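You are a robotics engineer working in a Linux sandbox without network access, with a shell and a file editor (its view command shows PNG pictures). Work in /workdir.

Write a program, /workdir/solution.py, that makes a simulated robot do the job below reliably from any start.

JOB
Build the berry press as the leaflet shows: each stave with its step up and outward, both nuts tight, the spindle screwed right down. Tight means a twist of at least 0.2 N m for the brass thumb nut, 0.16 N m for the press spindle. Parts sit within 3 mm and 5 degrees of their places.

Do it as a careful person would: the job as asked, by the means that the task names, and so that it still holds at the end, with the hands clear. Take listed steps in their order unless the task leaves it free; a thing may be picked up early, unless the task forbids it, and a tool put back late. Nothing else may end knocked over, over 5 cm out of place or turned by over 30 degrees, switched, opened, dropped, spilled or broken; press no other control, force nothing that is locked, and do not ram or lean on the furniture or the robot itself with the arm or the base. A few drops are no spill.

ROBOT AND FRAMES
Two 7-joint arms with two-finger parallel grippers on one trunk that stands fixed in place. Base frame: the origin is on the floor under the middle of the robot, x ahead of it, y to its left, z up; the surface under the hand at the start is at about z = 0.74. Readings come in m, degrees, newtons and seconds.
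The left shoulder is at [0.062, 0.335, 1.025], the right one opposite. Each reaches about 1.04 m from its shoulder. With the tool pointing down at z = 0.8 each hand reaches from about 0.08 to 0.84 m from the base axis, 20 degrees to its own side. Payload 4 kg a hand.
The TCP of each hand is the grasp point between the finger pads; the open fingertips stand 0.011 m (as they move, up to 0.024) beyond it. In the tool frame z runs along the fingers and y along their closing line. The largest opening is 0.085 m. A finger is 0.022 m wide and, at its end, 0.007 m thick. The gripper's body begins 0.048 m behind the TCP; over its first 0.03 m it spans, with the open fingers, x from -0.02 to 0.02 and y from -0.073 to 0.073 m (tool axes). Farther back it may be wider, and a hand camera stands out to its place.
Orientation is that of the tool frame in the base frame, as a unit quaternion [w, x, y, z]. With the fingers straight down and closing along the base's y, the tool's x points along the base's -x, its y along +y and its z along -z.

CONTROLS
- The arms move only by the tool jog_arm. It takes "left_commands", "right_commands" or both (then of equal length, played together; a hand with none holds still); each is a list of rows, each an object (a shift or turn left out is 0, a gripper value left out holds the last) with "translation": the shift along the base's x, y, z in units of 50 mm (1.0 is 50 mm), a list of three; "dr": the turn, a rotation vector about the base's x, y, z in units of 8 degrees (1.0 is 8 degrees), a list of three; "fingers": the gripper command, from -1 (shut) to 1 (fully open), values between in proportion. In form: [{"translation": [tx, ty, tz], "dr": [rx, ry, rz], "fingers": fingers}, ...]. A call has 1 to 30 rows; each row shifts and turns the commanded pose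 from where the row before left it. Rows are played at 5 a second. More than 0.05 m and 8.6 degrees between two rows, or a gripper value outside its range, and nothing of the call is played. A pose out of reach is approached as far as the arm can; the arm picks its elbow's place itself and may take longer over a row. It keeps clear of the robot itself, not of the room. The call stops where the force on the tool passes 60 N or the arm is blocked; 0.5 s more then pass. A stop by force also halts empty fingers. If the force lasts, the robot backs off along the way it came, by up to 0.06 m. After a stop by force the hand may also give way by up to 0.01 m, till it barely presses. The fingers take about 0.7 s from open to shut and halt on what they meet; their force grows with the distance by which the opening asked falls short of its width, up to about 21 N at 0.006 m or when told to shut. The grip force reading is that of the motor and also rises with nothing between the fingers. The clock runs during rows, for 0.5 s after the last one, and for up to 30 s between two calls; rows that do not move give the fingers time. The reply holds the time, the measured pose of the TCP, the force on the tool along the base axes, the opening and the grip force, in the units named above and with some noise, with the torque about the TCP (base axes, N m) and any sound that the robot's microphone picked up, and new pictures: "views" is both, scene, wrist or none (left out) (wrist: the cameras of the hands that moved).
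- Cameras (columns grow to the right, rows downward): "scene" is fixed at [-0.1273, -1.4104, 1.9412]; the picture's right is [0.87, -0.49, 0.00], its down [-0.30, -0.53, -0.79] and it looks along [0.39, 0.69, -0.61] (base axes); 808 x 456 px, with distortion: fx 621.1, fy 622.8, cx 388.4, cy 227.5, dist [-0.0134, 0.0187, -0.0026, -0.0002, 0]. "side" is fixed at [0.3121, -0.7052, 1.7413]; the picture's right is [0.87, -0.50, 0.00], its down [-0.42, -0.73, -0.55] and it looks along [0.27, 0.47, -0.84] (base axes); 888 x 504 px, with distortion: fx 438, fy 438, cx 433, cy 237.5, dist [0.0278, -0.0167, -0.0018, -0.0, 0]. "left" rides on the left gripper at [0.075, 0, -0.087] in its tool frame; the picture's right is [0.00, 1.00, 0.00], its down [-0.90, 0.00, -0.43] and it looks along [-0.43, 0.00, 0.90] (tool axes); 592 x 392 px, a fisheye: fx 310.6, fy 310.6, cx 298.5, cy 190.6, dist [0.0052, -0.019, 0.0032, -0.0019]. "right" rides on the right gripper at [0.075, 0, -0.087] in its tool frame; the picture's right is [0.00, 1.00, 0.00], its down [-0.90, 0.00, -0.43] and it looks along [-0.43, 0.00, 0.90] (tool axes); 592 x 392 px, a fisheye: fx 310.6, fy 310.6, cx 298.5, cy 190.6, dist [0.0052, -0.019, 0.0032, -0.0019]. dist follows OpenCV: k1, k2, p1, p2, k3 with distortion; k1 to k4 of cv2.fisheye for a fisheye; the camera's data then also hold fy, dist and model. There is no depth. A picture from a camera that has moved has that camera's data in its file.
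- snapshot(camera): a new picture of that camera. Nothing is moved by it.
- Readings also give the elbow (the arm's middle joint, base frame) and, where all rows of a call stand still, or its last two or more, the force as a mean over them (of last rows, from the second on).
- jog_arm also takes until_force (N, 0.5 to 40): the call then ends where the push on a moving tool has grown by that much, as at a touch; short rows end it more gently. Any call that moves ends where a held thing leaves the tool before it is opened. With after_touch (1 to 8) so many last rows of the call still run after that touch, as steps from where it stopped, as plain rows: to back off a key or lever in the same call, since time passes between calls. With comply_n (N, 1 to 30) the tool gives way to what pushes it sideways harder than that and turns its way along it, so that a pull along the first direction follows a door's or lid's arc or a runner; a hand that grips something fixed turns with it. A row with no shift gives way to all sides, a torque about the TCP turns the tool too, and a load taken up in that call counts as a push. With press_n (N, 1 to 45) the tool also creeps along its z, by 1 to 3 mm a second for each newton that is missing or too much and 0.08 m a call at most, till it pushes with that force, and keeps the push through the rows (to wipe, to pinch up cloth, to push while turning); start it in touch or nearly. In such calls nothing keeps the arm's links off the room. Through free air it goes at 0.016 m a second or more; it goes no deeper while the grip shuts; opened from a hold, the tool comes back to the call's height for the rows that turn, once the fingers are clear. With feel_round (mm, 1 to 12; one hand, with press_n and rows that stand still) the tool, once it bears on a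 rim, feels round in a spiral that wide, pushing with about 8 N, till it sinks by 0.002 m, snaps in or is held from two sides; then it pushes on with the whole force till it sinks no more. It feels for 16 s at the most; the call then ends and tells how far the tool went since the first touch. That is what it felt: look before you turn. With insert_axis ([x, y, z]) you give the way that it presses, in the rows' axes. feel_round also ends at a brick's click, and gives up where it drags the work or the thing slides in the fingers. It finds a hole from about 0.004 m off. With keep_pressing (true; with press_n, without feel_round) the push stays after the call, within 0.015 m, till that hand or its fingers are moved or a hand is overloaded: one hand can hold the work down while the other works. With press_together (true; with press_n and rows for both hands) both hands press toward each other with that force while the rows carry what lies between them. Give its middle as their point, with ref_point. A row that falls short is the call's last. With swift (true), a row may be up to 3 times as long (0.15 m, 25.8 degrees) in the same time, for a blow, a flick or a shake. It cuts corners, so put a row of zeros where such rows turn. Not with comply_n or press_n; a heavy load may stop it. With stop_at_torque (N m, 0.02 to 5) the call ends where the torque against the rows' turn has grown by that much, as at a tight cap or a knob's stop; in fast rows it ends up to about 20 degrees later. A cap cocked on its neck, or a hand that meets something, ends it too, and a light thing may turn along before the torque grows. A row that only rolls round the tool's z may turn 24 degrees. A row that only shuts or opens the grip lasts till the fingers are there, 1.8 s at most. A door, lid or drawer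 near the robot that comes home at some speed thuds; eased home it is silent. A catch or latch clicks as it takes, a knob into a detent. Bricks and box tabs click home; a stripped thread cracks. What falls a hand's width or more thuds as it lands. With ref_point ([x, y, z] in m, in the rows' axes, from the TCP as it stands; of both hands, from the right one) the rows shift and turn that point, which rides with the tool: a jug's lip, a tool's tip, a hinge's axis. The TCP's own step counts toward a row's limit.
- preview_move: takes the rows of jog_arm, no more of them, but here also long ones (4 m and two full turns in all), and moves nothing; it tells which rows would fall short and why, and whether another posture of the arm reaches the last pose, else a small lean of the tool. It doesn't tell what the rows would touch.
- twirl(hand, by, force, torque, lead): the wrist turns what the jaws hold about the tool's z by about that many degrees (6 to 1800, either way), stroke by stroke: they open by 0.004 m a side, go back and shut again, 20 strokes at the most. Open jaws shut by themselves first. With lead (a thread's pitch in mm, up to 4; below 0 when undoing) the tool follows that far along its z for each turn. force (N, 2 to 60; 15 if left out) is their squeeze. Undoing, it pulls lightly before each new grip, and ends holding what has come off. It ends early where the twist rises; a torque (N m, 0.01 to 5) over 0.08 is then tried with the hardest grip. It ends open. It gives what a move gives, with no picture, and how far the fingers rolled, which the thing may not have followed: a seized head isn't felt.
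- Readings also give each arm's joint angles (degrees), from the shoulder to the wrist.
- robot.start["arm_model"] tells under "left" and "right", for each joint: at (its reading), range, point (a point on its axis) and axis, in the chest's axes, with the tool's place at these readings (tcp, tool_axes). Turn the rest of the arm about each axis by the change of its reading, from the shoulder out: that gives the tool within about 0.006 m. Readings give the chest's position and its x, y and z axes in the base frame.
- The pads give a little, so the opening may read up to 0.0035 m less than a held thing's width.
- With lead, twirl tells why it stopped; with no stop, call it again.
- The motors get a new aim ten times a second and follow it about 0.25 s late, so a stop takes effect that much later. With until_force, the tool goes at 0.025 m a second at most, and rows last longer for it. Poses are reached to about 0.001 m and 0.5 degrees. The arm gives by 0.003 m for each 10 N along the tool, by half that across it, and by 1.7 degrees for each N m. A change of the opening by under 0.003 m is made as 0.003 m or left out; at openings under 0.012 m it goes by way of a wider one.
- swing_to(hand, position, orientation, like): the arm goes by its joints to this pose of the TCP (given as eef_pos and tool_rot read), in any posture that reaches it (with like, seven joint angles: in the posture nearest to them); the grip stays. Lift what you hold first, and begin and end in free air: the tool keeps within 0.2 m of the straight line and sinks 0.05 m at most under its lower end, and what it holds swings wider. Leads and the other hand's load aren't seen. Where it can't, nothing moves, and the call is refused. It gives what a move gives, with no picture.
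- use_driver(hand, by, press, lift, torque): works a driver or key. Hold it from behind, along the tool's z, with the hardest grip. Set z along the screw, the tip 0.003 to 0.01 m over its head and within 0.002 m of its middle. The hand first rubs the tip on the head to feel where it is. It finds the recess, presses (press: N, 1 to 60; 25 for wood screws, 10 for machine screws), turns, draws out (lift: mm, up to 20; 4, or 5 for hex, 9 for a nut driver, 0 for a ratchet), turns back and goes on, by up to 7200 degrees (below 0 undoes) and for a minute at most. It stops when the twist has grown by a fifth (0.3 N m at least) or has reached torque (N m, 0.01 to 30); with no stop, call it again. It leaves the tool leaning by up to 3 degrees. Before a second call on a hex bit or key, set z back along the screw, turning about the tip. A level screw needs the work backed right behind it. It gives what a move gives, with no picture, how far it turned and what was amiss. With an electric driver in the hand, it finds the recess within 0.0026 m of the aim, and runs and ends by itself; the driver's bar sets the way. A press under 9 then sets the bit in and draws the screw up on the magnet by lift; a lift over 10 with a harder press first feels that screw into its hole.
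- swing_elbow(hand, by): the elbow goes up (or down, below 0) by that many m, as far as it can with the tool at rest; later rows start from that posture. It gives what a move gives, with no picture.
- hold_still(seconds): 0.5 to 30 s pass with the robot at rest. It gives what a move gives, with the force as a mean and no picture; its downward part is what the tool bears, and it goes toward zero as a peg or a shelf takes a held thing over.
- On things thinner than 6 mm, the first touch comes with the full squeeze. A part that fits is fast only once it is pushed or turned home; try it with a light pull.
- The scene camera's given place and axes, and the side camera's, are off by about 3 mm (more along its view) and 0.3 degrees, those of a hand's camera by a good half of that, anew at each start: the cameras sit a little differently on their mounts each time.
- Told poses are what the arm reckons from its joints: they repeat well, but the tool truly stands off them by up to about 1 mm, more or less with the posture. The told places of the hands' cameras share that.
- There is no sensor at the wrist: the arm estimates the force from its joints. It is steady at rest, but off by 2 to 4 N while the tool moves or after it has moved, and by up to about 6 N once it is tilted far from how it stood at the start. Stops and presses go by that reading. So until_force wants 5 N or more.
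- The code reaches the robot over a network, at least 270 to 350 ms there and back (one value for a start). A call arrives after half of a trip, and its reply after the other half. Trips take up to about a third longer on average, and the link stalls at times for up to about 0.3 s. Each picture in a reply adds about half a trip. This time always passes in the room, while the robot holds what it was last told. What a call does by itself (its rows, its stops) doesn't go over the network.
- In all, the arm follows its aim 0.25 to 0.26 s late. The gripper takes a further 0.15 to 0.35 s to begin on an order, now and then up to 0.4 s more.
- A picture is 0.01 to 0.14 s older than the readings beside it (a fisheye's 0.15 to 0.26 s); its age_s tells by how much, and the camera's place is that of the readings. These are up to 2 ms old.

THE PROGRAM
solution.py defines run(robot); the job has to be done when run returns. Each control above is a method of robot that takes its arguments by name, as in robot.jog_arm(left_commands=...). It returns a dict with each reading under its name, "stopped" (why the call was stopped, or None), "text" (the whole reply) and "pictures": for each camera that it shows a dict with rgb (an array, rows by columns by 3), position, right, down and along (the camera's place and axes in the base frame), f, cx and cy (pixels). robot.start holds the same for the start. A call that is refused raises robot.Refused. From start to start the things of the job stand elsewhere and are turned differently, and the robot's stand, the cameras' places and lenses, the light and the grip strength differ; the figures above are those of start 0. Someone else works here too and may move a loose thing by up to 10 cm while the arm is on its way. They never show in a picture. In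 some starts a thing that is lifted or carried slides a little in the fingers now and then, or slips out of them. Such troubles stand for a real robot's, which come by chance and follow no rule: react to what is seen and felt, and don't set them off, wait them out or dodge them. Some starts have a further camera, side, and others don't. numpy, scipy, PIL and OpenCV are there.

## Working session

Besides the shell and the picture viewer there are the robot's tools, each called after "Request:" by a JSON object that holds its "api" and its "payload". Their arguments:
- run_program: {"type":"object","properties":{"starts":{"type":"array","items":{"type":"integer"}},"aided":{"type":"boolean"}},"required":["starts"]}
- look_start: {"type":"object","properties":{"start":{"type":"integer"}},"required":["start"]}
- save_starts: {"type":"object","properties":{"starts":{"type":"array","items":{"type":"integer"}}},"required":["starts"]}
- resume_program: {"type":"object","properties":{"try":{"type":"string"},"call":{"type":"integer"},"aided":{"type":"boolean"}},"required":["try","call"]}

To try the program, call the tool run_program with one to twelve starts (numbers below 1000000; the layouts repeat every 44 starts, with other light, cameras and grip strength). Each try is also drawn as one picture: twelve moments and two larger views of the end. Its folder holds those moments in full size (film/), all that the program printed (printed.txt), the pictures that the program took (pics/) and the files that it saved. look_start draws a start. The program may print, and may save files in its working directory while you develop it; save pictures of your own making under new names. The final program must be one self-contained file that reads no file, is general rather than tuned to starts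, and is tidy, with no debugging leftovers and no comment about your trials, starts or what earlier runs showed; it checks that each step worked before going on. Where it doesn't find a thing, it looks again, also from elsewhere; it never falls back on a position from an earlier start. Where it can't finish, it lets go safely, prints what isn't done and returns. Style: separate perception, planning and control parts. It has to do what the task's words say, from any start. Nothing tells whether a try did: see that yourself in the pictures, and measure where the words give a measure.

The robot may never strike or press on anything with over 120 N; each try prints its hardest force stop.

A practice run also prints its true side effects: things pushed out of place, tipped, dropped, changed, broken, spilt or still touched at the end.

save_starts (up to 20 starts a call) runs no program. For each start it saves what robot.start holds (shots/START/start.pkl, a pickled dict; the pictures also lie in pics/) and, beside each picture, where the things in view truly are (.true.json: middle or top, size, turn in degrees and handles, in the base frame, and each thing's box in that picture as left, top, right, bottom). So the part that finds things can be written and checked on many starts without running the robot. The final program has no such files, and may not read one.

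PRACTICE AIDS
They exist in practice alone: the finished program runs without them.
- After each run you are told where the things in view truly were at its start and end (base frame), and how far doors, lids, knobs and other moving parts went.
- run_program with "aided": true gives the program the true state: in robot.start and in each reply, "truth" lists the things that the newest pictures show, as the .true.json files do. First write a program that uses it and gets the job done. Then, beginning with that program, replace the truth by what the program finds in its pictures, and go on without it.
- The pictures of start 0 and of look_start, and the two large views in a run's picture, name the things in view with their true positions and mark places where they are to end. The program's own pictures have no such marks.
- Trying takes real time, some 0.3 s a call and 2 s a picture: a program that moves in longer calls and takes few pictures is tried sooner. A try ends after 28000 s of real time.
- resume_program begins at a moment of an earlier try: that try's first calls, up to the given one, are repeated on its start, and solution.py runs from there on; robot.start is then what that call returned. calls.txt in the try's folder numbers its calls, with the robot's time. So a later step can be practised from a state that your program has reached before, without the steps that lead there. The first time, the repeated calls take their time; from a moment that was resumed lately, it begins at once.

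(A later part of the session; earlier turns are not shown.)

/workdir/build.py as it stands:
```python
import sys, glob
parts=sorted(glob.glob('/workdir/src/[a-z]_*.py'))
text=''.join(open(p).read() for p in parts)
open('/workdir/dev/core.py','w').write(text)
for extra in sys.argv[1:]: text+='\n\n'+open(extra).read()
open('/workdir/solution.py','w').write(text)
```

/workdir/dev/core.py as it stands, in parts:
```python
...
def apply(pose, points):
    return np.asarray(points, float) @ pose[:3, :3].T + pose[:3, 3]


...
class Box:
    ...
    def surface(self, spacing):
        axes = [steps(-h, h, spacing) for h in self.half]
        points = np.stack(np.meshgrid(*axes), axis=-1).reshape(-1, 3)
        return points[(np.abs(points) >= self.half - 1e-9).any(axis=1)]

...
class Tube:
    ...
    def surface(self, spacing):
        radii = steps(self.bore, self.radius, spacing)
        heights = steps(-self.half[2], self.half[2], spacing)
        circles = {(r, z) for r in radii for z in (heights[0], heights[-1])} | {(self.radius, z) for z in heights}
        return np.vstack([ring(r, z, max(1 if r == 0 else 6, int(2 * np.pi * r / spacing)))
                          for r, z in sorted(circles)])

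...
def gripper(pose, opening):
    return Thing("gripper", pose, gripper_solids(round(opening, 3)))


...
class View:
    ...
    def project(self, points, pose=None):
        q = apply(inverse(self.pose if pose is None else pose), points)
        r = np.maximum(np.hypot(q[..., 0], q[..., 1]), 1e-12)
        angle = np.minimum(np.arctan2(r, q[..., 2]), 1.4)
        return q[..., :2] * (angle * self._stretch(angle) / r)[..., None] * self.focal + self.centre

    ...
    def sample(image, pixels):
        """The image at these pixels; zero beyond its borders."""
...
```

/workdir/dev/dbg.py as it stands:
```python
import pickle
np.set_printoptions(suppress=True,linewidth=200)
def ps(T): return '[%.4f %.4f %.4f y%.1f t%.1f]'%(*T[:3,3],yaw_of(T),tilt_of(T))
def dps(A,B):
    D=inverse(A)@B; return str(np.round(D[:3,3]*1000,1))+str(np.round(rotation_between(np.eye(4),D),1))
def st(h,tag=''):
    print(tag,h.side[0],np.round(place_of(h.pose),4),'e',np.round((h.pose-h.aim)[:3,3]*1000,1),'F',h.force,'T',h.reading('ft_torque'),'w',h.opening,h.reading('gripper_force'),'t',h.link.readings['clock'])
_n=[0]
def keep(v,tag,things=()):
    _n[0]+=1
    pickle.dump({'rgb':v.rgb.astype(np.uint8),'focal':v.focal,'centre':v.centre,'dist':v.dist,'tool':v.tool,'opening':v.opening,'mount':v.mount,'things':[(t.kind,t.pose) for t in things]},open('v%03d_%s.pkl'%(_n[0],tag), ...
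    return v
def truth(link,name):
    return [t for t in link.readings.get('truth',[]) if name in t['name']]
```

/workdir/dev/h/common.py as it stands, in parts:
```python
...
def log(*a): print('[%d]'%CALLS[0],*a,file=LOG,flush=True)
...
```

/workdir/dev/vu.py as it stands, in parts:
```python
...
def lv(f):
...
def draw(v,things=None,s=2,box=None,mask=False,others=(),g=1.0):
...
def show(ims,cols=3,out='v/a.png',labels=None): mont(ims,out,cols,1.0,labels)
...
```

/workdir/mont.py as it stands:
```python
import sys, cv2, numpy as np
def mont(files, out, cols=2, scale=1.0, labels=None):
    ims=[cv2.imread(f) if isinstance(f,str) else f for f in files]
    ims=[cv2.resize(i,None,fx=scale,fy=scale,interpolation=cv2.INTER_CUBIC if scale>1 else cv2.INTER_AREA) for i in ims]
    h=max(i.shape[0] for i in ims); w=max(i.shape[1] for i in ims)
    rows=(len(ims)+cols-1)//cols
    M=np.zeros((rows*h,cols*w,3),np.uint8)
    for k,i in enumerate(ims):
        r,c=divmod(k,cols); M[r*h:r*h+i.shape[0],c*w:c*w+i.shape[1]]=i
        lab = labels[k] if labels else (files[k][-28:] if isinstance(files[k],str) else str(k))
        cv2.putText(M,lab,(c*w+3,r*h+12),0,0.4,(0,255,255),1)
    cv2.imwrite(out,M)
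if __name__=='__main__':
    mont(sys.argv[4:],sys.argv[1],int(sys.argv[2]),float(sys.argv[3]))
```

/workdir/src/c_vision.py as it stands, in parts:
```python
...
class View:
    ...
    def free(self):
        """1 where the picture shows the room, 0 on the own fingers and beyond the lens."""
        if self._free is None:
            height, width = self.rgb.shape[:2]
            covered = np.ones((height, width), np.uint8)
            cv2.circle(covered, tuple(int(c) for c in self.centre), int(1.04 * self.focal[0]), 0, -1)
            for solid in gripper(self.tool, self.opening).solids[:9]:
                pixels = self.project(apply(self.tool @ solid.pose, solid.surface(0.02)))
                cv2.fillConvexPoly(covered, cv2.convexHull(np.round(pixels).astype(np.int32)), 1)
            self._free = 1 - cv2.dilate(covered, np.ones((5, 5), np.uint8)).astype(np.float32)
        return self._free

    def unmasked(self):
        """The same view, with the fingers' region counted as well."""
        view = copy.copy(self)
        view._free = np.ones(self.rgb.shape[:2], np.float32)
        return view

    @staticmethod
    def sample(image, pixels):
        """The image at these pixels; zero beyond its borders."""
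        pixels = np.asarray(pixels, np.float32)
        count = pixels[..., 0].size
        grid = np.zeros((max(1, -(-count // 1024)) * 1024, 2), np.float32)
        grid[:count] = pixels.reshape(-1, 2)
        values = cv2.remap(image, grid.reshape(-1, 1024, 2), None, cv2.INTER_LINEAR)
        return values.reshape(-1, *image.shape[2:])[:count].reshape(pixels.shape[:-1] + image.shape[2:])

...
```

Request:
{"api": "run_program", "payload": {"starts": [3,8,11,15,20,22,27,30,1,2,4,6]}}

```text
start 3: the program ran to its end; ended at 57 s after 22 calls; force stops 0; side effects: none; picture: runs/039_start3/film.png
truly, at the start (base frame, m): press base middle [0.681, -0.037, 0.836], turned -89.0 degrees; juice pan middle [0.691, 0.207, 0.755], turned -94.0 degrees; basket stave middle [0.727, -0.24, 0.792], turned -120.0 degrees; basket stave middle [0.705, -0.276, 0.792], turned -120.0 degrees; basket stave middle [0.684, -0.313, 0.792], turned -120.0 degrees; basket stave middle [0.663, -0.349, 0.792], turned -120.0 degrees; basket stave middle [0.642, -0.385, 0.792], turned -120.0 degrees; basket stave middle [0.772, -0.267, 0.792], turned -120.0 degrees; basket stave middle [0.75, -0.303, 0.792], turned -120.0 degrees; basket stave middle [0.729, -0.339, 0.792], turned -120.0 degrees; basket stave middle [0.708, -0.375, 0.792], turned -120.0 degrees; basket stave middle [0.686, -0.411, 0.792], turned -120.0 degrees; green hoop middle [0.738, 0.393, 0.748], turned -81.0 degrees; press stamp middle [0.455, 0.146, 0.788], turned 3.0 degrees; press post middle [0.499, 0.349, 0.802], turned 20.0 degrees; press post middle [0.563, 0.166, 0.802], turned 78.0 degrees
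truly, at the end (base frame, m): press base middle [0.681, -0.037, 0.836], turned -89.0 degrees; juice pan middle [0.691, 0.207, 0.755], turned -94.0 degrees; basket stave middle [0.727, -0.24, 0.792], turned -120.0 degrees; basket stave middle [0.705, -0.276, 0.792], turned -120.0 degrees; basket stave middle [0.684, -0.313, 0.792], turned -120.0 degrees; basket stave middle [0.663, -0.349, 0.792], turned -120.0 degrees; basket stave middle [0.642, -0.385, 0.792], turned -120.0 degrees; basket stave middle [0.772, -0.267, 0.792], turned -120.0 degrees; basket stave middle [0.75, -0.303, 0.792], turned -120.0 degrees; basket stave middle [0.729, -0.339, 0.792], turned -120.0 degrees; basket stave middle [0.708, -0.375, 0.792], turned -120.0 degrees; basket stave middle [0.686, -0.411, 0.792], turned -120.0 degrees; green hoop middle [0.738, 0.393, 0.748], turned -81.0 degrees; press stamp middle [0.455, 0.146, 0.788], turned 3.0 degrees; press post middle [0.499, 0.349, 0.802], turned 20.0 degrees; press post middle [0.563, 0.166, 0.802], turned 78.0 degrees

start 8: the program ran to its end; ended at 57 s after 22 calls; force stops 0; side effects: none; picture: runs/039_start8/film.png
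truly, at the start (base frame, m): press base middle [0.598, -0.088, 0.836], turned -92.0 degrees; juice pan middle [0.624, 0.125, 0.755], turned -90.0 degrees; basket stave middle [0.61, -0.29, 0.792], turned -96.0 degrees; basket stave middle [0.605, -0.332, 0.792], turned -96.0 degrees; basket stave middle [0.6, -0.373, 0.792], turned -96.0 degrees; basket stave middle [0.595, -0.415, 0.792], turned -96.0 degrees; basket stave middle [0.591, -0.457, 0.792], turned -96.0 degrees; basket stave middle [0.661, -0.296, 0.792], turned -96.0 degrees; basket stave middle [0.657, -0.337, 0.792], turned -96.0 degrees; basket stave middle [0.652, -0.379, 0.792], turned -96.0 degrees; basket stave middle [0.647, -0.421, 0.792], turned -96.0 degrees; basket stave middle [0.642, -0.463, 0.792], turned -96.0 degrees; green hoop middle [0.75, 0.389, 0.748], turned 172.0 degrees; press stamp middle [0.469, 0.189, 0.788], turned -43.0 degrees; press post middle [0.757, 0.159, 0.802], turned 139.0 degrees; press post middle [0.661, 0.281, 0.802], turned -170.0 degrees
truly, at the end (base frame, m): press base middle [0.598, -0.088, 0.836], turned -92.0 degrees; juice pan middle [0.624, 0.125, 0.755], turned -90.0 degrees; basket stave middle [0.61, -0.29, 0.792], turned -96.0 degrees; basket stave middle [0.605, -0.332, 0.792], turned -96.0 degrees; basket stave middle [0.6, -0.373, 0.792], turned -96.0 degrees; basket stave middle [0.595, -0.415, 0.792], turned -96.0 degrees; basket stave middle [0.591, -0.457, 0.792], turned -96.0 degrees; basket stave middle [0.661, -0.296, 0.792], turned -96.0 degrees; basket stave middle [0.657, -0.337, 0.792], turned -96.0 degrees; basket stave middle [0.652, -0.379, 0.792], turned -96.0 degrees; basket stave middle [0.647, -0.421, 0.792], turned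 -96.0 degrees; basket stave middle [0.642, -0.463, 0.792], turned -96.0 degrees; green hoop middle [0.75, 0.389, 0.748], turned 172.0 degrees; press stamp middle [0.469, 0.189, 0.788], turned -43.0 degrees; press post middle [0.757, 0.159, 0.802], turned 139.0 degrees; press post middle [0.661, 0.281, 0.802], turned -170.0 degrees

start 11: the program ran to its end; ended at 57 s after 22 calls; force stops 0; side effects: none; picture: runs/039_start11/film.png
truly, at the start (base frame, m): press base middle [0.667, -0.07, 0.836], turned -2.0 degrees; juice pan middle [0.646, 0.168, 0.755], turned 5.0 degrees; basket stave middle [0.618, -0.319, 0.792], turned -59.0 degrees; basket stave middle [0.64, -0.355, 0.792], turned -59.0 degrees; basket stave middle [0.661, -0.391, 0.792], turned -59.0 degrees; basket stave middle [0.682, -0.428, 0.792], turned -59.0 degrees; basket stave middle [0.704, -0.464, 0.792], turned -59.0 degrees; basket stave middle [0.663, -0.293, 0.792], turned -59.0 degrees; basket stave middle [0.684, -0.329, 0.792], turned -59.0 degrees; basket stave middle [0.706, -0.365, 0.792], turned -59.0 degrees; basket stave middle [0.727, -0.401, 0.792], turned -59.0 degrees; basket stave middle [0.748, -0.437, 0.792], turned -59.0 degrees; green hoop middle [0.871, 0.401, 0.748], turned -86.0 degrees; press stamp middle [0.468, 0.144, 0.788], turned 169.0 degrees; press post middle [0.455, -0.028, 0.802], turned 170.0 degrees; press post middle [0.554, 0.411, 0.802], turned 147.0 degrees
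truly, at the end (base frame, m): press base middle [0.667, -0.07, 0.836], turned -2.0 degrees; juice pan middle [0.646, 0.168, 0.755], turned 5.0 degrees; basket stave middle [0.618, -0.319, 0.792], turned -59.0 degrees; basket stave middle [0.64, -0.355, 0.792], turned -59.0 degrees; basket stave middle [0.661, -0.391, 0.792], turned -59.0 degrees; basket stave middle [0.682, -0.428, 0.792], turned -59.0 degrees; basket stave middle [0.704, -0.464, 0.792], turned -59.0 degrees; basket stave middle [0.663, -0.293, 0.792], turned -59.0 degrees; basket stave middle [0.684, -0.329, 0.792], turned -59.0 degrees; basket stave middle [0.706, -0.365, 0.792], turned -59.0 degrees; basket stave middle [0.727, -0.401, 0.792], turned -59.0 degrees; basket stave middle [0.748, -0.437, 0.792], turned -59.0 degrees; green hoop middle [0.871, 0.401, 0.748], turned -86.0 degrees; press stamp middle [0.468, 0.144, 0.788], turned 169.0 degrees; press post middle [0.455, -0.028, 0.802], turned 170.0 degrees; press post middle [0.554, 0.411, 0.802], turned 147.0 degrees

start 15: the program ran to its end; ended at 55 s after 22 calls; force stops 0; side effects: none; picture: runs/039_start15/film.png
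truly, at the start (base frame, m): press base middle [0.631, 0.006, 0.836], turned -168.0 degrees; juice pan middle [0.691, 0.245, 0.755], turned -74.0 degrees; basket stave middle [0.674, -0.189, 0.792], turned -86.0 degrees; basket stave middle [0.677, -0.231, 0.792], turned -86.0 degrees; basket stave middle [0.68, -0.273, 0.792], turned -86.0 degrees; basket stave middle [0.683, -0.314, 0.792], turned -86.0 degrees; basket stave middle [0.687, -0.356, 0.792], turned -86.0 degrees; basket stave middle [0.726, -0.185, 0.792], turned -86.0 degrees; basket stave middle [0.729, -0.227, 0.792], turned -86.0 degrees; basket stave middle [0.732, -0.269, 0.792], turned -86.0 degrees; basket stave middle [0.735, -0.311, 0.792], turned -86.0 degrees; basket stave middle [0.738, -0.353, 0.792], turned -86.0 degrees; green hoop middle [0.773, 0.423, 0.748], turned 26.0 degrees; press stamp middle [0.53, 0.286, 0.788], turned -91.0 degrees; press post middle [0.462, 0.272, 0.802], turned 95.0 degrees; press post middle [0.514, 0.412, 0.802], turned -139.0 degrees
truly, at the end (base frame, m): press base middle [0.631, 0.006, 0.836], turned -168.0 degrees; juice pan middle [0.691, 0.245, 0.755], turned -74.0 degrees; basket stave middle [0.674, -0.189, 0.792], turned -86.0 degrees; basket stave middle [0.677, -0.231, 0.792], turned -86.0 degrees; basket stave middle [0.68, -0.273, 0.792], turned -86.0 degrees; basket stave middle [0.683, -0.314, 0.792], turned -86.0 degrees; basket stave middle [0.687, -0.356, 0.792], turned -86.0 degrees; basket stave middle [0.726, -0.185, 0.792], turned -86.0 degrees; basket stave middle [0.729, -0.227, 0.792], turned -86.0 degrees; basket stave middle [0.732, -0.269, 0.792], turned -86.0 degrees; basket stave middle [0.735, -0.311, 0.792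], turned -86.0 degrees; basket stave middle [0.738, -0.353, 0.792], turned -86.0 degrees; green hoop middle [0.773, 0.423, 0.748], turned 26.0 degrees; press stamp middle [0.53, 0.286, 0.788], turned -91.0 degrees; press post middle [0.462, 0.272, 0.802], turned 95.0 degrees; press post middle [0.514, 0.412, 0.802], turned -139.0 degrees

start 20: the program ran to its end; ended at 57 s after 22 calls; force stops 0; side effects: none; picture: runs/039_start20/film.png
truly, at the start (base frame, m): press base middle [0.657, -0.047, 0.836], turned -91.0 degrees; juice pan middle [0.696, 0.168, 0.755], turned -86.0 degrees; basket stave middle [0.641, -0.22, 0.792], turned -93.0 degrees; basket stave middle [0.638, -0.262, 0.792], turned -93.0 degrees; basket stave middle [0.636, -0.304, 0.792], turned -93.0 degrees; basket stave middle [0.634, -0.346, 0.792], turned -93.0 degrees; basket stave middle [0.632, -0.388, 0.792], turned -93.0 degrees; basket stave middle [0.692, -0.223, 0.792], turned -93.0 degrees; basket stave middle [0.69, -0.265, 0.792], turned -93.0 degrees; basket stave middle [0.688, -0.307, 0.792], turned -93.0 degrees; basket stave middle [0.686, -0.349, 0.792], turned -93.0 degrees; basket stave middle [0.684, -0.391, 0.792], turned -93.0 degrees; green hoop middle [0.567, 0.388, 0.748], turned -133.0 degrees; press stamp middle [0.549, 0.188, 0.788], turned -109.0 degrees; press post middle [0.804, 0.047, 0.802], turned 97.0 degrees; press post middle [0.451, 0.271, 0.802], turned 124.0 degrees
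truly, at the end (base frame, m): press base middle [0.657, -0.047, 0.836], turned -91.0 degrees; juice pan middle [0.696, 0.168, 0.755], turned -86.0 degrees; basket stave middle [0.641, -0.22, 0.792], turned -93.0 degrees; basket stave middle [0.638, -0.262, 0.792], turned -93.0 degrees; basket stave middle [0.636, -0.304, 0.792], turned -93.0 degrees; basket stave middle [0.634, -0.346, 0.792], turned -93.0 degrees; basket stave middle [0.632, -0.388, 0.792], turned -93.0 degrees; basket stave middle [0.692, -0.223, 0.792], turned -93.0 degrees; basket stave middle [0.69, -0.265, 0.792], turned -93.0 degrees; basket stave middle [0.688, -0.307, 0.792], turned -93.0 degrees; basket stave middle [0.686, -0.349, 0.792], turned -93.0 degrees; basket stave middle [0.684, -0.391, 0.792], turned -93.0 degrees; green hoop middle [0.567, 0.388, 0.748], turned -133.0 degrees; press stamp middle [0.549, 0.188, 0.788], turned -109.0 degrees; press post middle [0.804, 0.047, 0.802], turned 97.0 degrees; press post middle [0.451, 0.271, 0.802], turned 124.0 degrees

start 22: the program ran to its end; ended at 58 s after 22 calls; force stops 0; side effects: none; picture: runs/039_start22/film.png
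truly, at the start (base frame, m): press base middle [0.729, -0.16, 0.836], turned 84.0 degrees; juice pan middle [0.664, 0.118, 0.755], turned -88.0 degrees; basket stave middle [0.741, -0.368, 0.792], turned -110.0 degrees; basket stave middle [0.726, -0.407, 0.792], turned -110.0 degrees; basket stave middle [0.712, -0.447, 0.792], turned -110.0 degrees; basket stave middle [0.698, -0.486, 0.792], turned -110.0 degrees; basket stave middle [0.684, -0.526, 0.792], turned -110.0 degrees; basket stave middle [0.79, -0.385, 0.792], turned -110.0 degrees; basket stave middle [0.775, -0.425, 0.792], turned -110.0 degrees; basket stave middle [0.761, -0.464, 0.792], turned -110.0 degrees; basket stave middle [0.747, -0.504, 0.792], turned -110.0 degrees; basket stave middle [0.733, -0.543, 0.792], turned -110.0 degrees; green hoop middle [0.799, 0.3, 0.748], turned 124.0 degrees; press stamp middle [0.562, 0.283, 0.788], turned 40.0 degrees; press post middle [0.589, 0.003, 0.802], turned 50.0 degrees; press post middle [0.518, 0.107, 0.802], turned 54.0 degrees
truly, at the end (base frame, m): press base middle [0.729, -0.16, 0.836], turned 84.0 degrees; juice pan middle [0.664, 0.118, 0.755], turned -88.0 degrees; basket stave middle [0.741, -0.368, 0.792], turned -110.0 degrees; basket stave middle [0.726, -0.407, 0.792], turned -110.0 degrees; basket stave middle [0.712, -0.447, 0.792], turned -110.0 degrees; basket stave middle [0.698, -0.486, 0.792], turned -110.0 degrees; basket stave middle [0.684, -0.526, 0.792], turned -110.0 degrees; basket stave middle [0.79, -0.385, 0.792], turned -110.0 degrees; basket stave middle [0.775, -0.425, 0.792], turned -110.0 degrees; basket stave middle [0.761, -0.464, 0.792], turned -110.0 degrees; basket stave middle [0.747, -0.504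, 0.792], turned -110.0 degrees; basket stave middle [0.733, -0.543, 0.792], turned -110.0 degrees; green hoop middle [0.799, 0.3, 0.748], turned 124.0 degrees; press stamp middle [0.562, 0.283, 0.788], turned 40.0 degrees; press post middle [0.589, 0.003, 0.802], turned 50.0 degrees; press post middle [0.518, 0.107, 0.802], turned 54.0 degrees

start 27: the program ran to its end; ended at 58 s after 22 calls; force stops 0; side effects: none; picture: runs/039_start27/film.png
truly, at the start (base frame, m): press base middle [0.7, -0.124, 0.836], turned 93.0 degrees; juice pan middle [0.675, 0.122, 0.755], turned -93.0 degrees; basket stave middle [0.719, -0.328, 0.792], turned -117.0 degrees; basket stave middle [0.699, -0.366, 0.792], turned -117.0 degrees; basket stave middle [0.68, -0.403, 0.792], turned -117.0 degrees; basket stave middle [0.661, -0.44, 0.792], turned -117.0 degrees; basket stave middle [0.641, -0.478, 0.792], turned -117.0 degrees; basket stave middle [0.765, -0.352, 0.792], turned -117.0 degrees; basket stave middle [0.745, -0.39, 0.792], turned -117.0 degrees; basket stave middle [0.726, -0.427, 0.792], turned -117.0 degrees; basket stave middle [0.707, -0.464, 0.792], turned -117.0 degrees; basket stave middle [0.687, -0.502, 0.792], turned -117.0 degrees; green hoop middle [0.803, 0.332, 0.748], turned -55.0 degrees; press stamp middle [0.474, 0.233, 0.788], turned -94.0 degrees; press post middle [0.466, 0.052, 0.802], turned -30.0 degrees; press post middle [0.536, 0.379, 0.802], turned -168.0 degrees
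truly, at the end (base frame, m): press base middle [0.7, -0.124, 0.836], turned 93.0 degrees; juice pan middle [0.675, 0.122, 0.755], turned -93.0 degrees; basket stave middle [0.719, -0.328, 0.792], turned -117.0 degrees; basket stave middle [0.699, -0.366, 0.792], turned -117.0 degrees; basket stave middle [0.68, -0.403, 0.792], turned -117.0 degrees; basket stave middle [0.661, -0.44, 0.792], turned -117.0 degrees; basket stave middle [0.641, -0.478, 0.792], turned -117.0 degrees; basket stave middle [0.765, -0.352, 0.792], turned -117.0 degrees; basket stave middle [0.745, -0.39, 0.792], turned -117.0 degrees; basket stave middle [0.726, -0.427, 0.792], turned -117.0 degrees; basket stave middle [0.707, -0.464, 0.792], turned -117.0 degrees; basket stave middle [0.687, -0.502, 0.792], turned -117.0 degrees; green hoop middle [0.803, 0.332, 0.748], turned -55.0 degrees; press stamp middle [0.474, 0.233, 0.788], turned -94.0 degrees; press post middle [0.466, 0.052, 0.802], turned -30.0 degrees; press post middle [0.536, 0.379, 0.802], turned -168.0 degrees

start 30: the program ran to its end; ended at 56 s after 22 calls; force stops 0; side effects: none; picture: runs/039_start30/film.png
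truly, at the start (base frame, m): press base middle [0.682, -0.121, 0.836], turned -110.0 degrees; juice pan middle [0.663, 0.122, 0.755], turned -87.0 degrees; basket stave middle [0.695, -0.34, 0.792], turned -93.0 degrees; basket stave middle [0.693, -0.382, 0.792], turned -93.0 degrees; basket stave middle [0.691, -0.424, 0.792], turned -93.0 degrees; basket stave middle [0.689, -0.466, 0.792], turned -93.0 degrees; basket stave middle [0.687, -0.507, 0.792], turned -93.0 degrees; basket stave middle [0.747, -0.342, 0.792], turned -93.0 degrees; basket stave middle [0.745, -0.384, 0.792], turned -93.0 degrees; basket stave middle [0.743, -0.426, 0.792], turned -93.0 degrees; basket stave middle [0.741, -0.468, 0.792], turned -93.0 degrees; basket stave middle [0.739, -0.51, 0.792], turned -93.0 degrees; green hoop middle [0.465, 0.374, 0.748], turned 170.0 degrees; press stamp middle [0.666, 0.279, 0.788], turned 71.0 degrees; press post middle [0.515, 0.194, 0.802], turned -102.0 degrees; press post middle [0.481, 0.264, 0.802], turned 12.0 degrees
truly, at the end (base frame, m): press base middle [0.682, -0.121, 0.836], turned -110.0 degrees; juice pan middle [0.663, 0.122, 0.755], turned -87.0 degrees; basket stave middle [0.695, -0.34, 0.792], turned -93.0 degrees; basket stave middle [0.693, -0.382, 0.792], turned -93.0 degrees; basket stave middle [0.691, -0.424, 0.792], turned -93.0 degrees; basket stave middle [0.689, -0.466, 0.792], turned -93.0 degrees; basket stave middle [0.687, -0.507, 0.792], turned -93.0 degrees; basket stave middle [0.747, -0.342, 0.792], turned -93.0 degrees; basket stave middle [0.745, -0.384, 0.792], turned -93.0 degrees; basket stave middle [0.743, -0.426, 0.792], turned -93.0 degrees; basket stave middle [0.741, -0.468, 0.792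], turned -93.0 degrees; basket stave middle [0.739, -0.51, 0.792], turned -93.0 degrees; green hoop middle [0.465, 0.374, 0.748], turned 170.0 degrees; press stamp middle [0.666, 0.279, 0.788], turned 71.0 degrees; press post middle [0.515, 0.194, 0.802], turned -102.0 degrees; press post middle [0.481, 0.264, 0.802], turned 12.0 degrees

start 1: the program ran to its end; ended at 57 s after 22 calls; force stops 0; side effects: none; picture: runs/039_start1/film.png
truly, at the start (base frame, m): press base middle [0.6, 0.015, 0.836], turned -91.0 degrees; juice pan middle [0.574, 0.225, 0.755], turned -90.0 degrees; basket stave middle [0.558, -0.251, 0.792], turned -90.0 degrees; basket stave middle [0.558, -0.293, 0.792], turned -90.0 degrees; basket stave middle [0.558, -0.335, 0.792], turned -90.0 degrees; basket stave middle [0.558, -0.377, 0.792], turned -90.0 degrees; basket stave middle [0.558, -0.419, 0.792], turned -90.0 degrees; basket stave middle [0.61, -0.251, 0.792], turned -90.0 degrees; basket stave middle [0.61, -0.293, 0.792], turned -90.0 degrees; basket stave middle [0.61, -0.335, 0.792], turned -90.0 degrees; basket stave middle [0.61, -0.377, 0.792], turned -90.0 degrees; basket stave middle [0.61, -0.419, 0.792], turned -90.0 degrees; green hoop middle [0.561, 0.377, 0.748], turned -157.0 degrees; press stamp middle [0.429, 0.306, 0.788], turned -1.0 degrees; press post middle [0.338, 0.405, 0.802], turned -90.0 degrees; press post middle [0.382, 0.177, 0.802], turned -108.0 degrees
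truly, at the end (base frame, m): press base middle [0.6, 0.015, 0.836], turned -91.0 degrees; juice pan middle [0.574, 0.225, 0.755], turned -90.0 degrees; basket stave middle [0.558, -0.251, 0.792], turned -90.0 degrees; basket stave middle [0.558, -0.293, 0.792], turned -90.0 degrees; basket stave middle [0.558, -0.335, 0.792], turned -90.0 degrees; basket stave middle [0.558, -0.377, 0.792], turned -90.0 degrees; basket stave middle [0.558, -0.419, 0.792], turned -90.0 degrees; basket stave middle [0.61, -0.251, 0.792], turned -90.0 degrees; basket stave middle [0.61, -0.293, 0.792], turned -90.0 degrees; basket stave middle [0.61, -0.335, 0.792], turned -90.0 degrees; basket stave middle [0.61, -0.377, 0.792], turned -90.0 degrees; basket stave middle [0.61, -0.419, 0.792], turned -90.0 degrees; green hoop middle [0.561, 0.377, 0.748], turned -157.0 degrees; press stamp middle [0.429, 0.306, 0.788], turned -1.0 degrees; press post middle [0.338, 0.405, 0.802], turned -90.0 degrees; press post middle [0.382, 0.177, 0.802], turned -108.0 degrees

start 2: the program ran to its end; ended at 57 s after 22 calls; force stops 0; side effects: none; picture: runs/039_start2/film.png
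truly, at the start (base frame, m): press base middle [0.616, 0.005, 0.836], turned -95.0 degrees; juice pan middle [0.658, 0.254, 0.755], turned -78.0 degrees; basket stave middle [0.571, -0.181, 0.792], turned -88.0 degrees; basket stave middle [0.573, -0.223, 0.792], turned -88.0 degrees; basket stave middle [0.575, -0.264, 0.792], turned -88.0 degrees; basket stave middle [0.576, -0.306, 0.792], turned -88.0 degrees; basket stave middle [0.578, -0.348, 0.792], turned -88.0 degrees; basket stave middle [0.623, -0.178, 0.792], turned -88.0 degrees; basket stave middle [0.625, -0.22, 0.792], turned -88.0 degrees; basket stave middle [0.627, -0.262, 0.792], turned -88.0 degrees; basket stave middle [0.628, -0.304, 0.792], turned -88.0 degrees; basket stave middle [0.63, -0.346, 0.792], turned -88.0 degrees; green hoop middle [0.7, 0.45, 0.748], turned -144.0 degrees; press stamp middle [0.45, 0.348, 0.788], turned -135.0 degrees; press post middle [0.452, 0.49, 0.802], turned 146.0 degrees; press post middle [0.598, 0.475, 0.802], turned -95.0 degrees
truly, at the end (base frame, m): press base middle [0.616, 0.005, 0.836], turned -95.0 degrees; juice pan middle [0.658, 0.254, 0.755], turned -78.0 degrees; basket stave middle [0.571, -0.181, 0.792], turned -88.0 degrees; basket stave middle [0.573, -0.223, 0.792], turned -88.0 degrees; basket stave middle [0.575, -0.264, 0.792], turned -88.0 degrees; basket stave middle [0.576, -0.306, 0.792], turned -88.0 degrees; basket stave middle [0.578, -0.348, 0.792], turned -88.0 degrees; basket stave middle [0.623, -0.178, 0.792], turned -88.0 degrees; basket stave middle [0.625, -0.22, 0.792], turned -88.0 degrees; basket stave middle [0.627, -0.262, 0.792], turned -88.0 degrees; basket stave middle [0.628, -0.304, 0.792], turned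 -88.0 degrees; basket stave middle [0.63, -0.346, 0.792], turned -88.0 degrees; green hoop middle [0.7, 0.45, 0.748], turned -144.0 degrees; press stamp middle [0.45, 0.348, 0.788], turned -135.0 degrees; press post middle [0.452, 0.49, 0.802], turned 146.0 degrees; press post middle [0.598, 0.475, 0.802], turned -95.0 degrees

start 4: the program ran to its end; ended at 58 s after 22 calls; force stops 0; side effects: none; picture: runs/039_start4/film.png
truly, at the start (base frame, m): press base middle [0.571, -0.156, 0.836], turned -6.0 degrees; juice pan middle [0.595, 0.104, 0.755], turned -142.0 degrees; basket stave middle [0.566, -0.338, 0.792], turned -83.0 degrees; basket stave middle [0.572, -0.379, 0.792], turned -83.0 degrees; basket stave middle [0.577, -0.421, 0.792], turned -83.0 degrees; basket stave middle [0.582, -0.463, 0.792], turned -83.0 degrees; basket stave middle [0.588, -0.504, 0.792], turned -83.0 degrees; basket stave middle [0.618, -0.331, 0.792], turned -83.0 degrees; basket stave middle [0.623, -0.373, 0.792], turned -83.0 degrees; basket stave middle [0.629, -0.414, 0.792], turned -83.0 degrees; basket stave middle [0.634, -0.456, 0.792], turned -83.0 degrees; basket stave middle [0.639, -0.497, 0.792], turned -83.0 degrees; green hoop middle [0.534, 0.313, 0.748], turned 41.0 degrees; press stamp middle [0.367, 0.056, 0.788], turned 119.0 degrees; press post middle [0.356, 0.212, 0.802], turned 100.0 degrees; press post middle [0.397, 0.272, 0.802], turned -153.0 degrees
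truly, at the end (base frame, m): press base middle [0.571, -0.156, 0.836], turned -6.0 degrees; juice pan middle [0.595, 0.104, 0.755], turned -142.0 degrees; basket stave middle [0.566, -0.338, 0.792], turned -83.0 degrees; basket stave middle [0.572, -0.379, 0.792], turned -83.0 degrees; basket stave middle [0.577, -0.421, 0.792], turned -83.0 degrees; basket stave middle [0.582, -0.463, 0.792], turned -83.0 degrees; basket stave middle [0.588, -0.504, 0.792], turned -83.0 degrees; basket stave middle [0.618, -0.331, 0.792], turned -83.0 degrees; basket stave middle [0.623, -0.373, 0.792], turned -83.0 degrees; basket stave middle [0.629, -0.414, 0.792], turned -83.0 degrees; basket stave middle [0.634, -0.456, 0.792], turned -83.0 degrees; basket stave middle [0.639, -0.497, 0.792], turned -83.0 degrees; green hoop middle [0.534, 0.313, 0.748], turned 41.0 degrees; press stamp middle [0.367, 0.056, 0.788], turned 119.0 degrees; press post middle [0.356, 0.212, 0.802], turned 100.0 degrees; press post middle [0.397, 0.272, 0.802], turned -153.0 degrees

start 6: the program ran to its end; ended at 58 s after 22 calls; force stops 0; side effects: none; picture: runs/039_start6/film.png
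truly, at the start (base frame, m): press base middle [0.601, -0.04, 0.836], turned -85.0 degrees; juice pan middle [0.619, 0.194, 0.755], turned -85.0 degrees; basket stave middle [0.589, -0.281, 0.792], turned -101.0 degrees; basket stave middle [0.581, -0.322, 0.792], turned -101.0 degrees; basket stave middle [0.572, -0.363, 0.792], turned -101.0 degrees; basket stave middle [0.564, -0.404, 0.792], turned -101.0 degrees; basket stave middle [0.556, -0.446, 0.792], turned -101.0 degrees; basket stave middle [0.64, -0.291, 0.792], turned -101.0 degrees; basket stave middle [0.632, -0.332, 0.792], turned -101.0 degrees; basket stave middle [0.623, -0.374, 0.792], turned -101.0 degrees; basket stave middle [0.615, -0.415, 0.792], turned -101.0 degrees; basket stave middle [0.607, -0.456, 0.792], turned -101.0 degrees; green hoop middle [0.426, 0.401, 0.748], turned 94.0 degrees; press stamp middle [0.362, 0.205, 0.788], turned 84.0 degrees; press post middle [0.449, 0.216, 0.802], turned 70.0 degrees; press post middle [0.604, 0.333, 0.802], turned -33.0 degrees
truly, at the end (base frame, m): press base middle [0.601, -0.04, 0.836], turned -85.0 degrees; juice pan middle [0.619, 0.194, 0.755], turned -85.0 degrees; basket stave middle [0.589, -0.281, 0.792], turned -101.0 degrees; basket stave middle [0.581, -0.322, 0.792], turned -101.0 degrees; basket stave middle [0.572, -0.363, 0.792], turned -101.0 degrees; basket stave middle [0.564, -0.404, 0.792], turned -101.0 degrees; basket stave middle [0.556, -0.446, 0.792], turned -101.0 degrees; basket stave middle [0.64, -0.291, 0.792], turned -101.0 degrees; basket stave middle [0.632, -0.332, 0.792], turned -101.0 degrees; basket stave middle [0.623, -0.374, 0.792], turned -101.0 degrees; basket stave middle [0.615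, -0.415, 0.792], turned -101.0 degrees; basket stave middle [0.607, -0.456, 0.792], turned -101.0 degrees; green hoop middle [0.426, 0.401, 0.748], turned 94.0 degrees; press stamp middle [0.362, 0.205, 0.788], turned 84.0 degrees; press post middle [0.449, 0.216, 0.802], turned 70.0 degrees; press post middle [0.604, 0.333, 0.802], turned -33.0 degrees
```

```bash
cd /workdir && cd dev && cat >> vu.py <<'E'
def survey(s,run=None):
    d=sorted(glob.glob(f'/workdir/runs/{run or "03[89]"}_start{s}'))[-1]
    return [lv(f) for f in sorted(glob.glob(d+'/v*.pkl'))[:8]]
STARTS=[0,7,3,8,11,15,20,22,27,30,1,2,4,6]
E
cat > t.py <<'E'
from vu import *
ims=[]
xs=np.arange(1.05,0.2,-0.003); ys=np.arange(0.8,-0.9,-0.003)
X,Y=np.meshgrid(xs,ys,indexing='ij'); P=np.stack([X,Y,np.full_like(X,0.745)],-1)
for s in STARTS[1:13]:
    best=np.zeros(X.shape); im=np.zeros(X.shape+(3,))
    for v in survey(s):
        u=v.project(P); w=v.sample(v.free,u)/np.linalg.norm(P-v.eye,axis=-1); m=w>best; im[m]=v.sample(v.rgb,u)[m]; best[m]=w[m]
    ims.append(im[:,:,::-1].astype(np.uint8))
show(ims,3,labels=[str(s) for s in STARTS[1:13]])
E
python3 t.py
```

```text
(no output)
```

View /workdir/v/a.png

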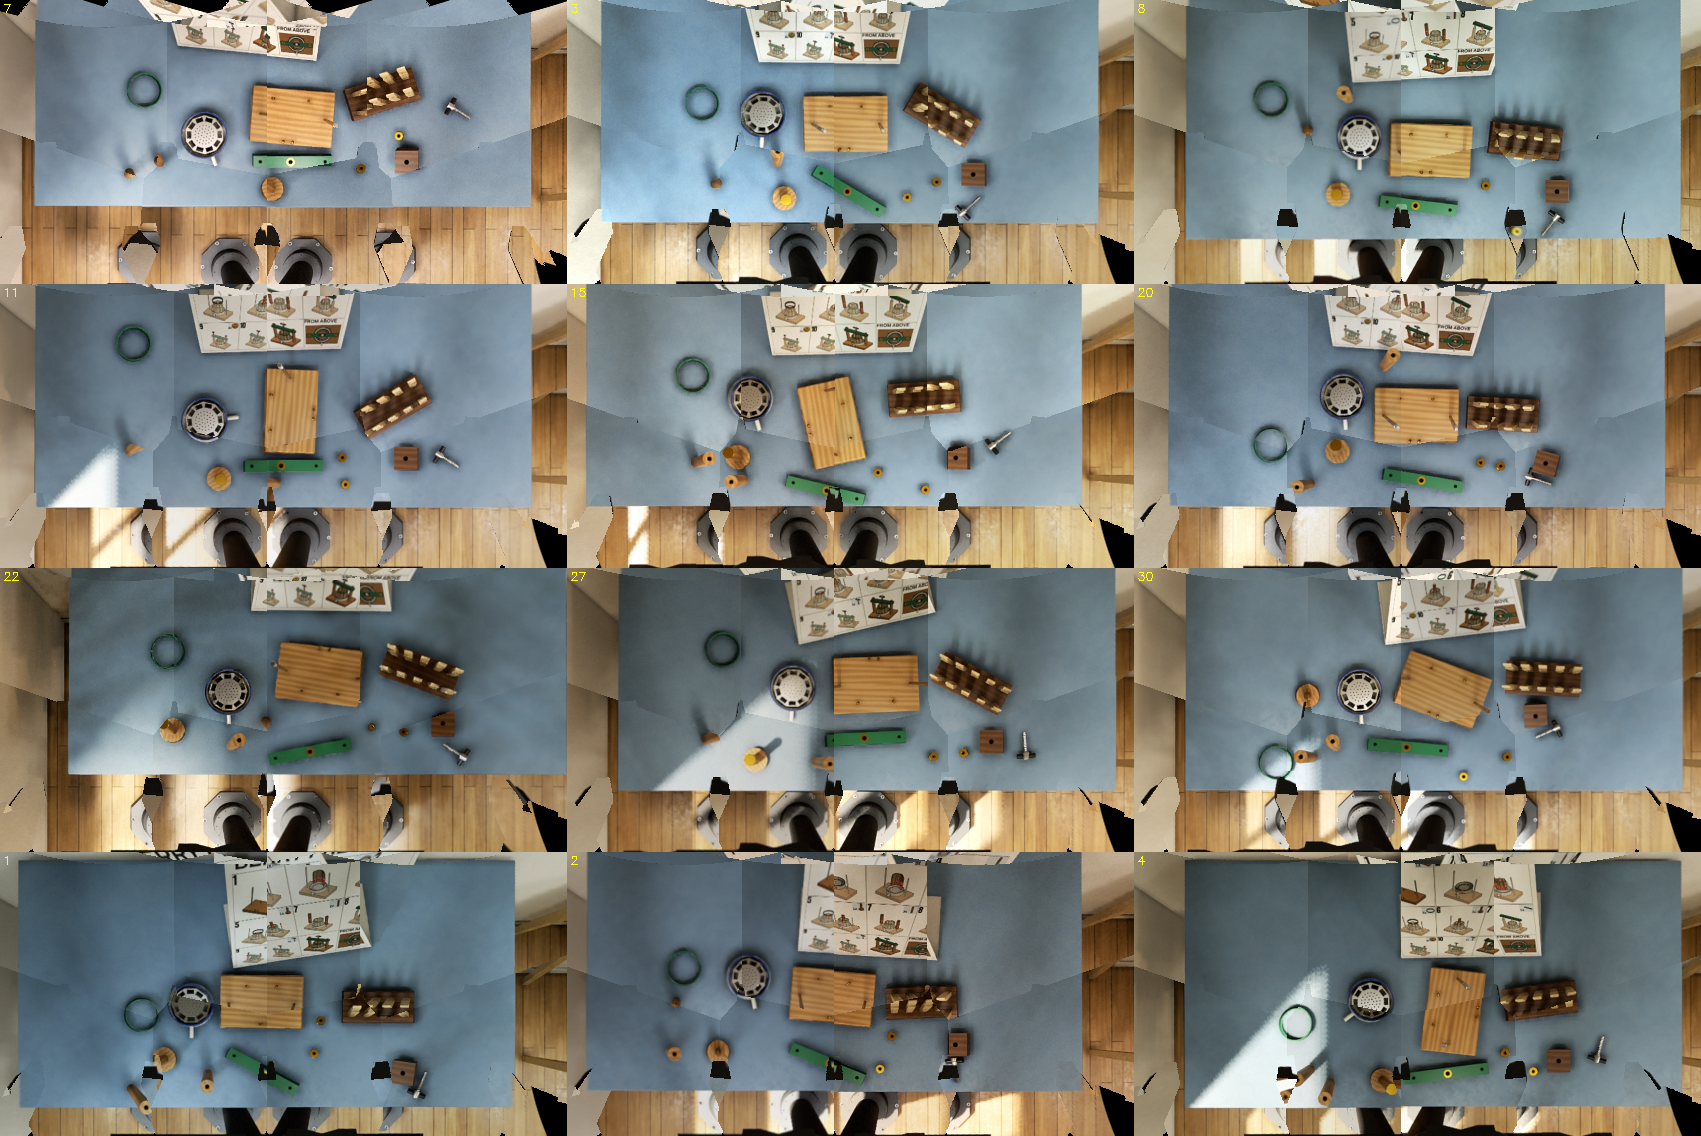

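```bash
cd /workdir && python3 - <<'E'
p='src/c_vision.py'; s=open(p).read()
a=s.index("            for solid in gripper(self.tool, self.opening).solids[:9]:"); b=s.index("    @staticmethod\n    def sample")
s=s[:a]+'''            solids = gripper(self.tool, self.opening).solids
            for group in (solids[:1], solids[1:4], solids[4:5], solids[5:8]):
                self.blot(covered, np.vstack([apply(self.tool @ s.pose, s.surface(0.02)) for s in group]))
            covered[int(self.centre[1] + 0.53 * self.focal[1]):] = 1
            self._free = 1 - cv2.dilate(covered, np.ones((5, 5), np.uint8)).astype(np.float32)
        return self._free

    def blot(self, mask, points):
        """Marks the convex hull of these points in a mask of the picture's size."""
        cv2.fillConvexPoly(mask, cv2.convexHull(np.round(self.project(points)).astype(np.int32)), 1)

'''+s[b:]
open(p,'w').write(s)
E
python3 build.py; cd dev; cat > t.py <<'E'
from vu import *
ims=[]
for s,k in ((4,3),(27,3),(22,7),(20,7)):
    v=survey(s)[k]
    L=np.log(cv2.GaussianBlur(v.rgb,(0,0),0.7)+6); w=L[...,0]-L[...,2]; g=L[...,1]-0.5*(L[...,0]+L[...,2]); b=L.mean(2)
    m=(v.free>0)&(w<-0.1); w0,g0,b0=[np.median(a[m]) for a in (w,g,b)]; print(s,w0,g0,np.exp(b0))
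    cm=lambda a,lo,hi:cv2.applyColorMap(np.clip((a-lo)/(hi-lo)*255,0,255).astype(np.uint8),cv2.COLORMAP_TURBO)
    ims+=[draw(v,s=1,mask=True)[:300],cm(w-w0,-0.3,1.2)[:300],cm(g-g0,-0.25,0.5)[:300]]
show(ims,3)
E
python3 t.py
```

```text
4 -0.2131288 0.059319735 87.61154
27 -0.16155767 0.0407629 97.24864
22 -0.26910138 0.041383028 112.86522
20 -0.21754837 0.025647163 142.85187
```

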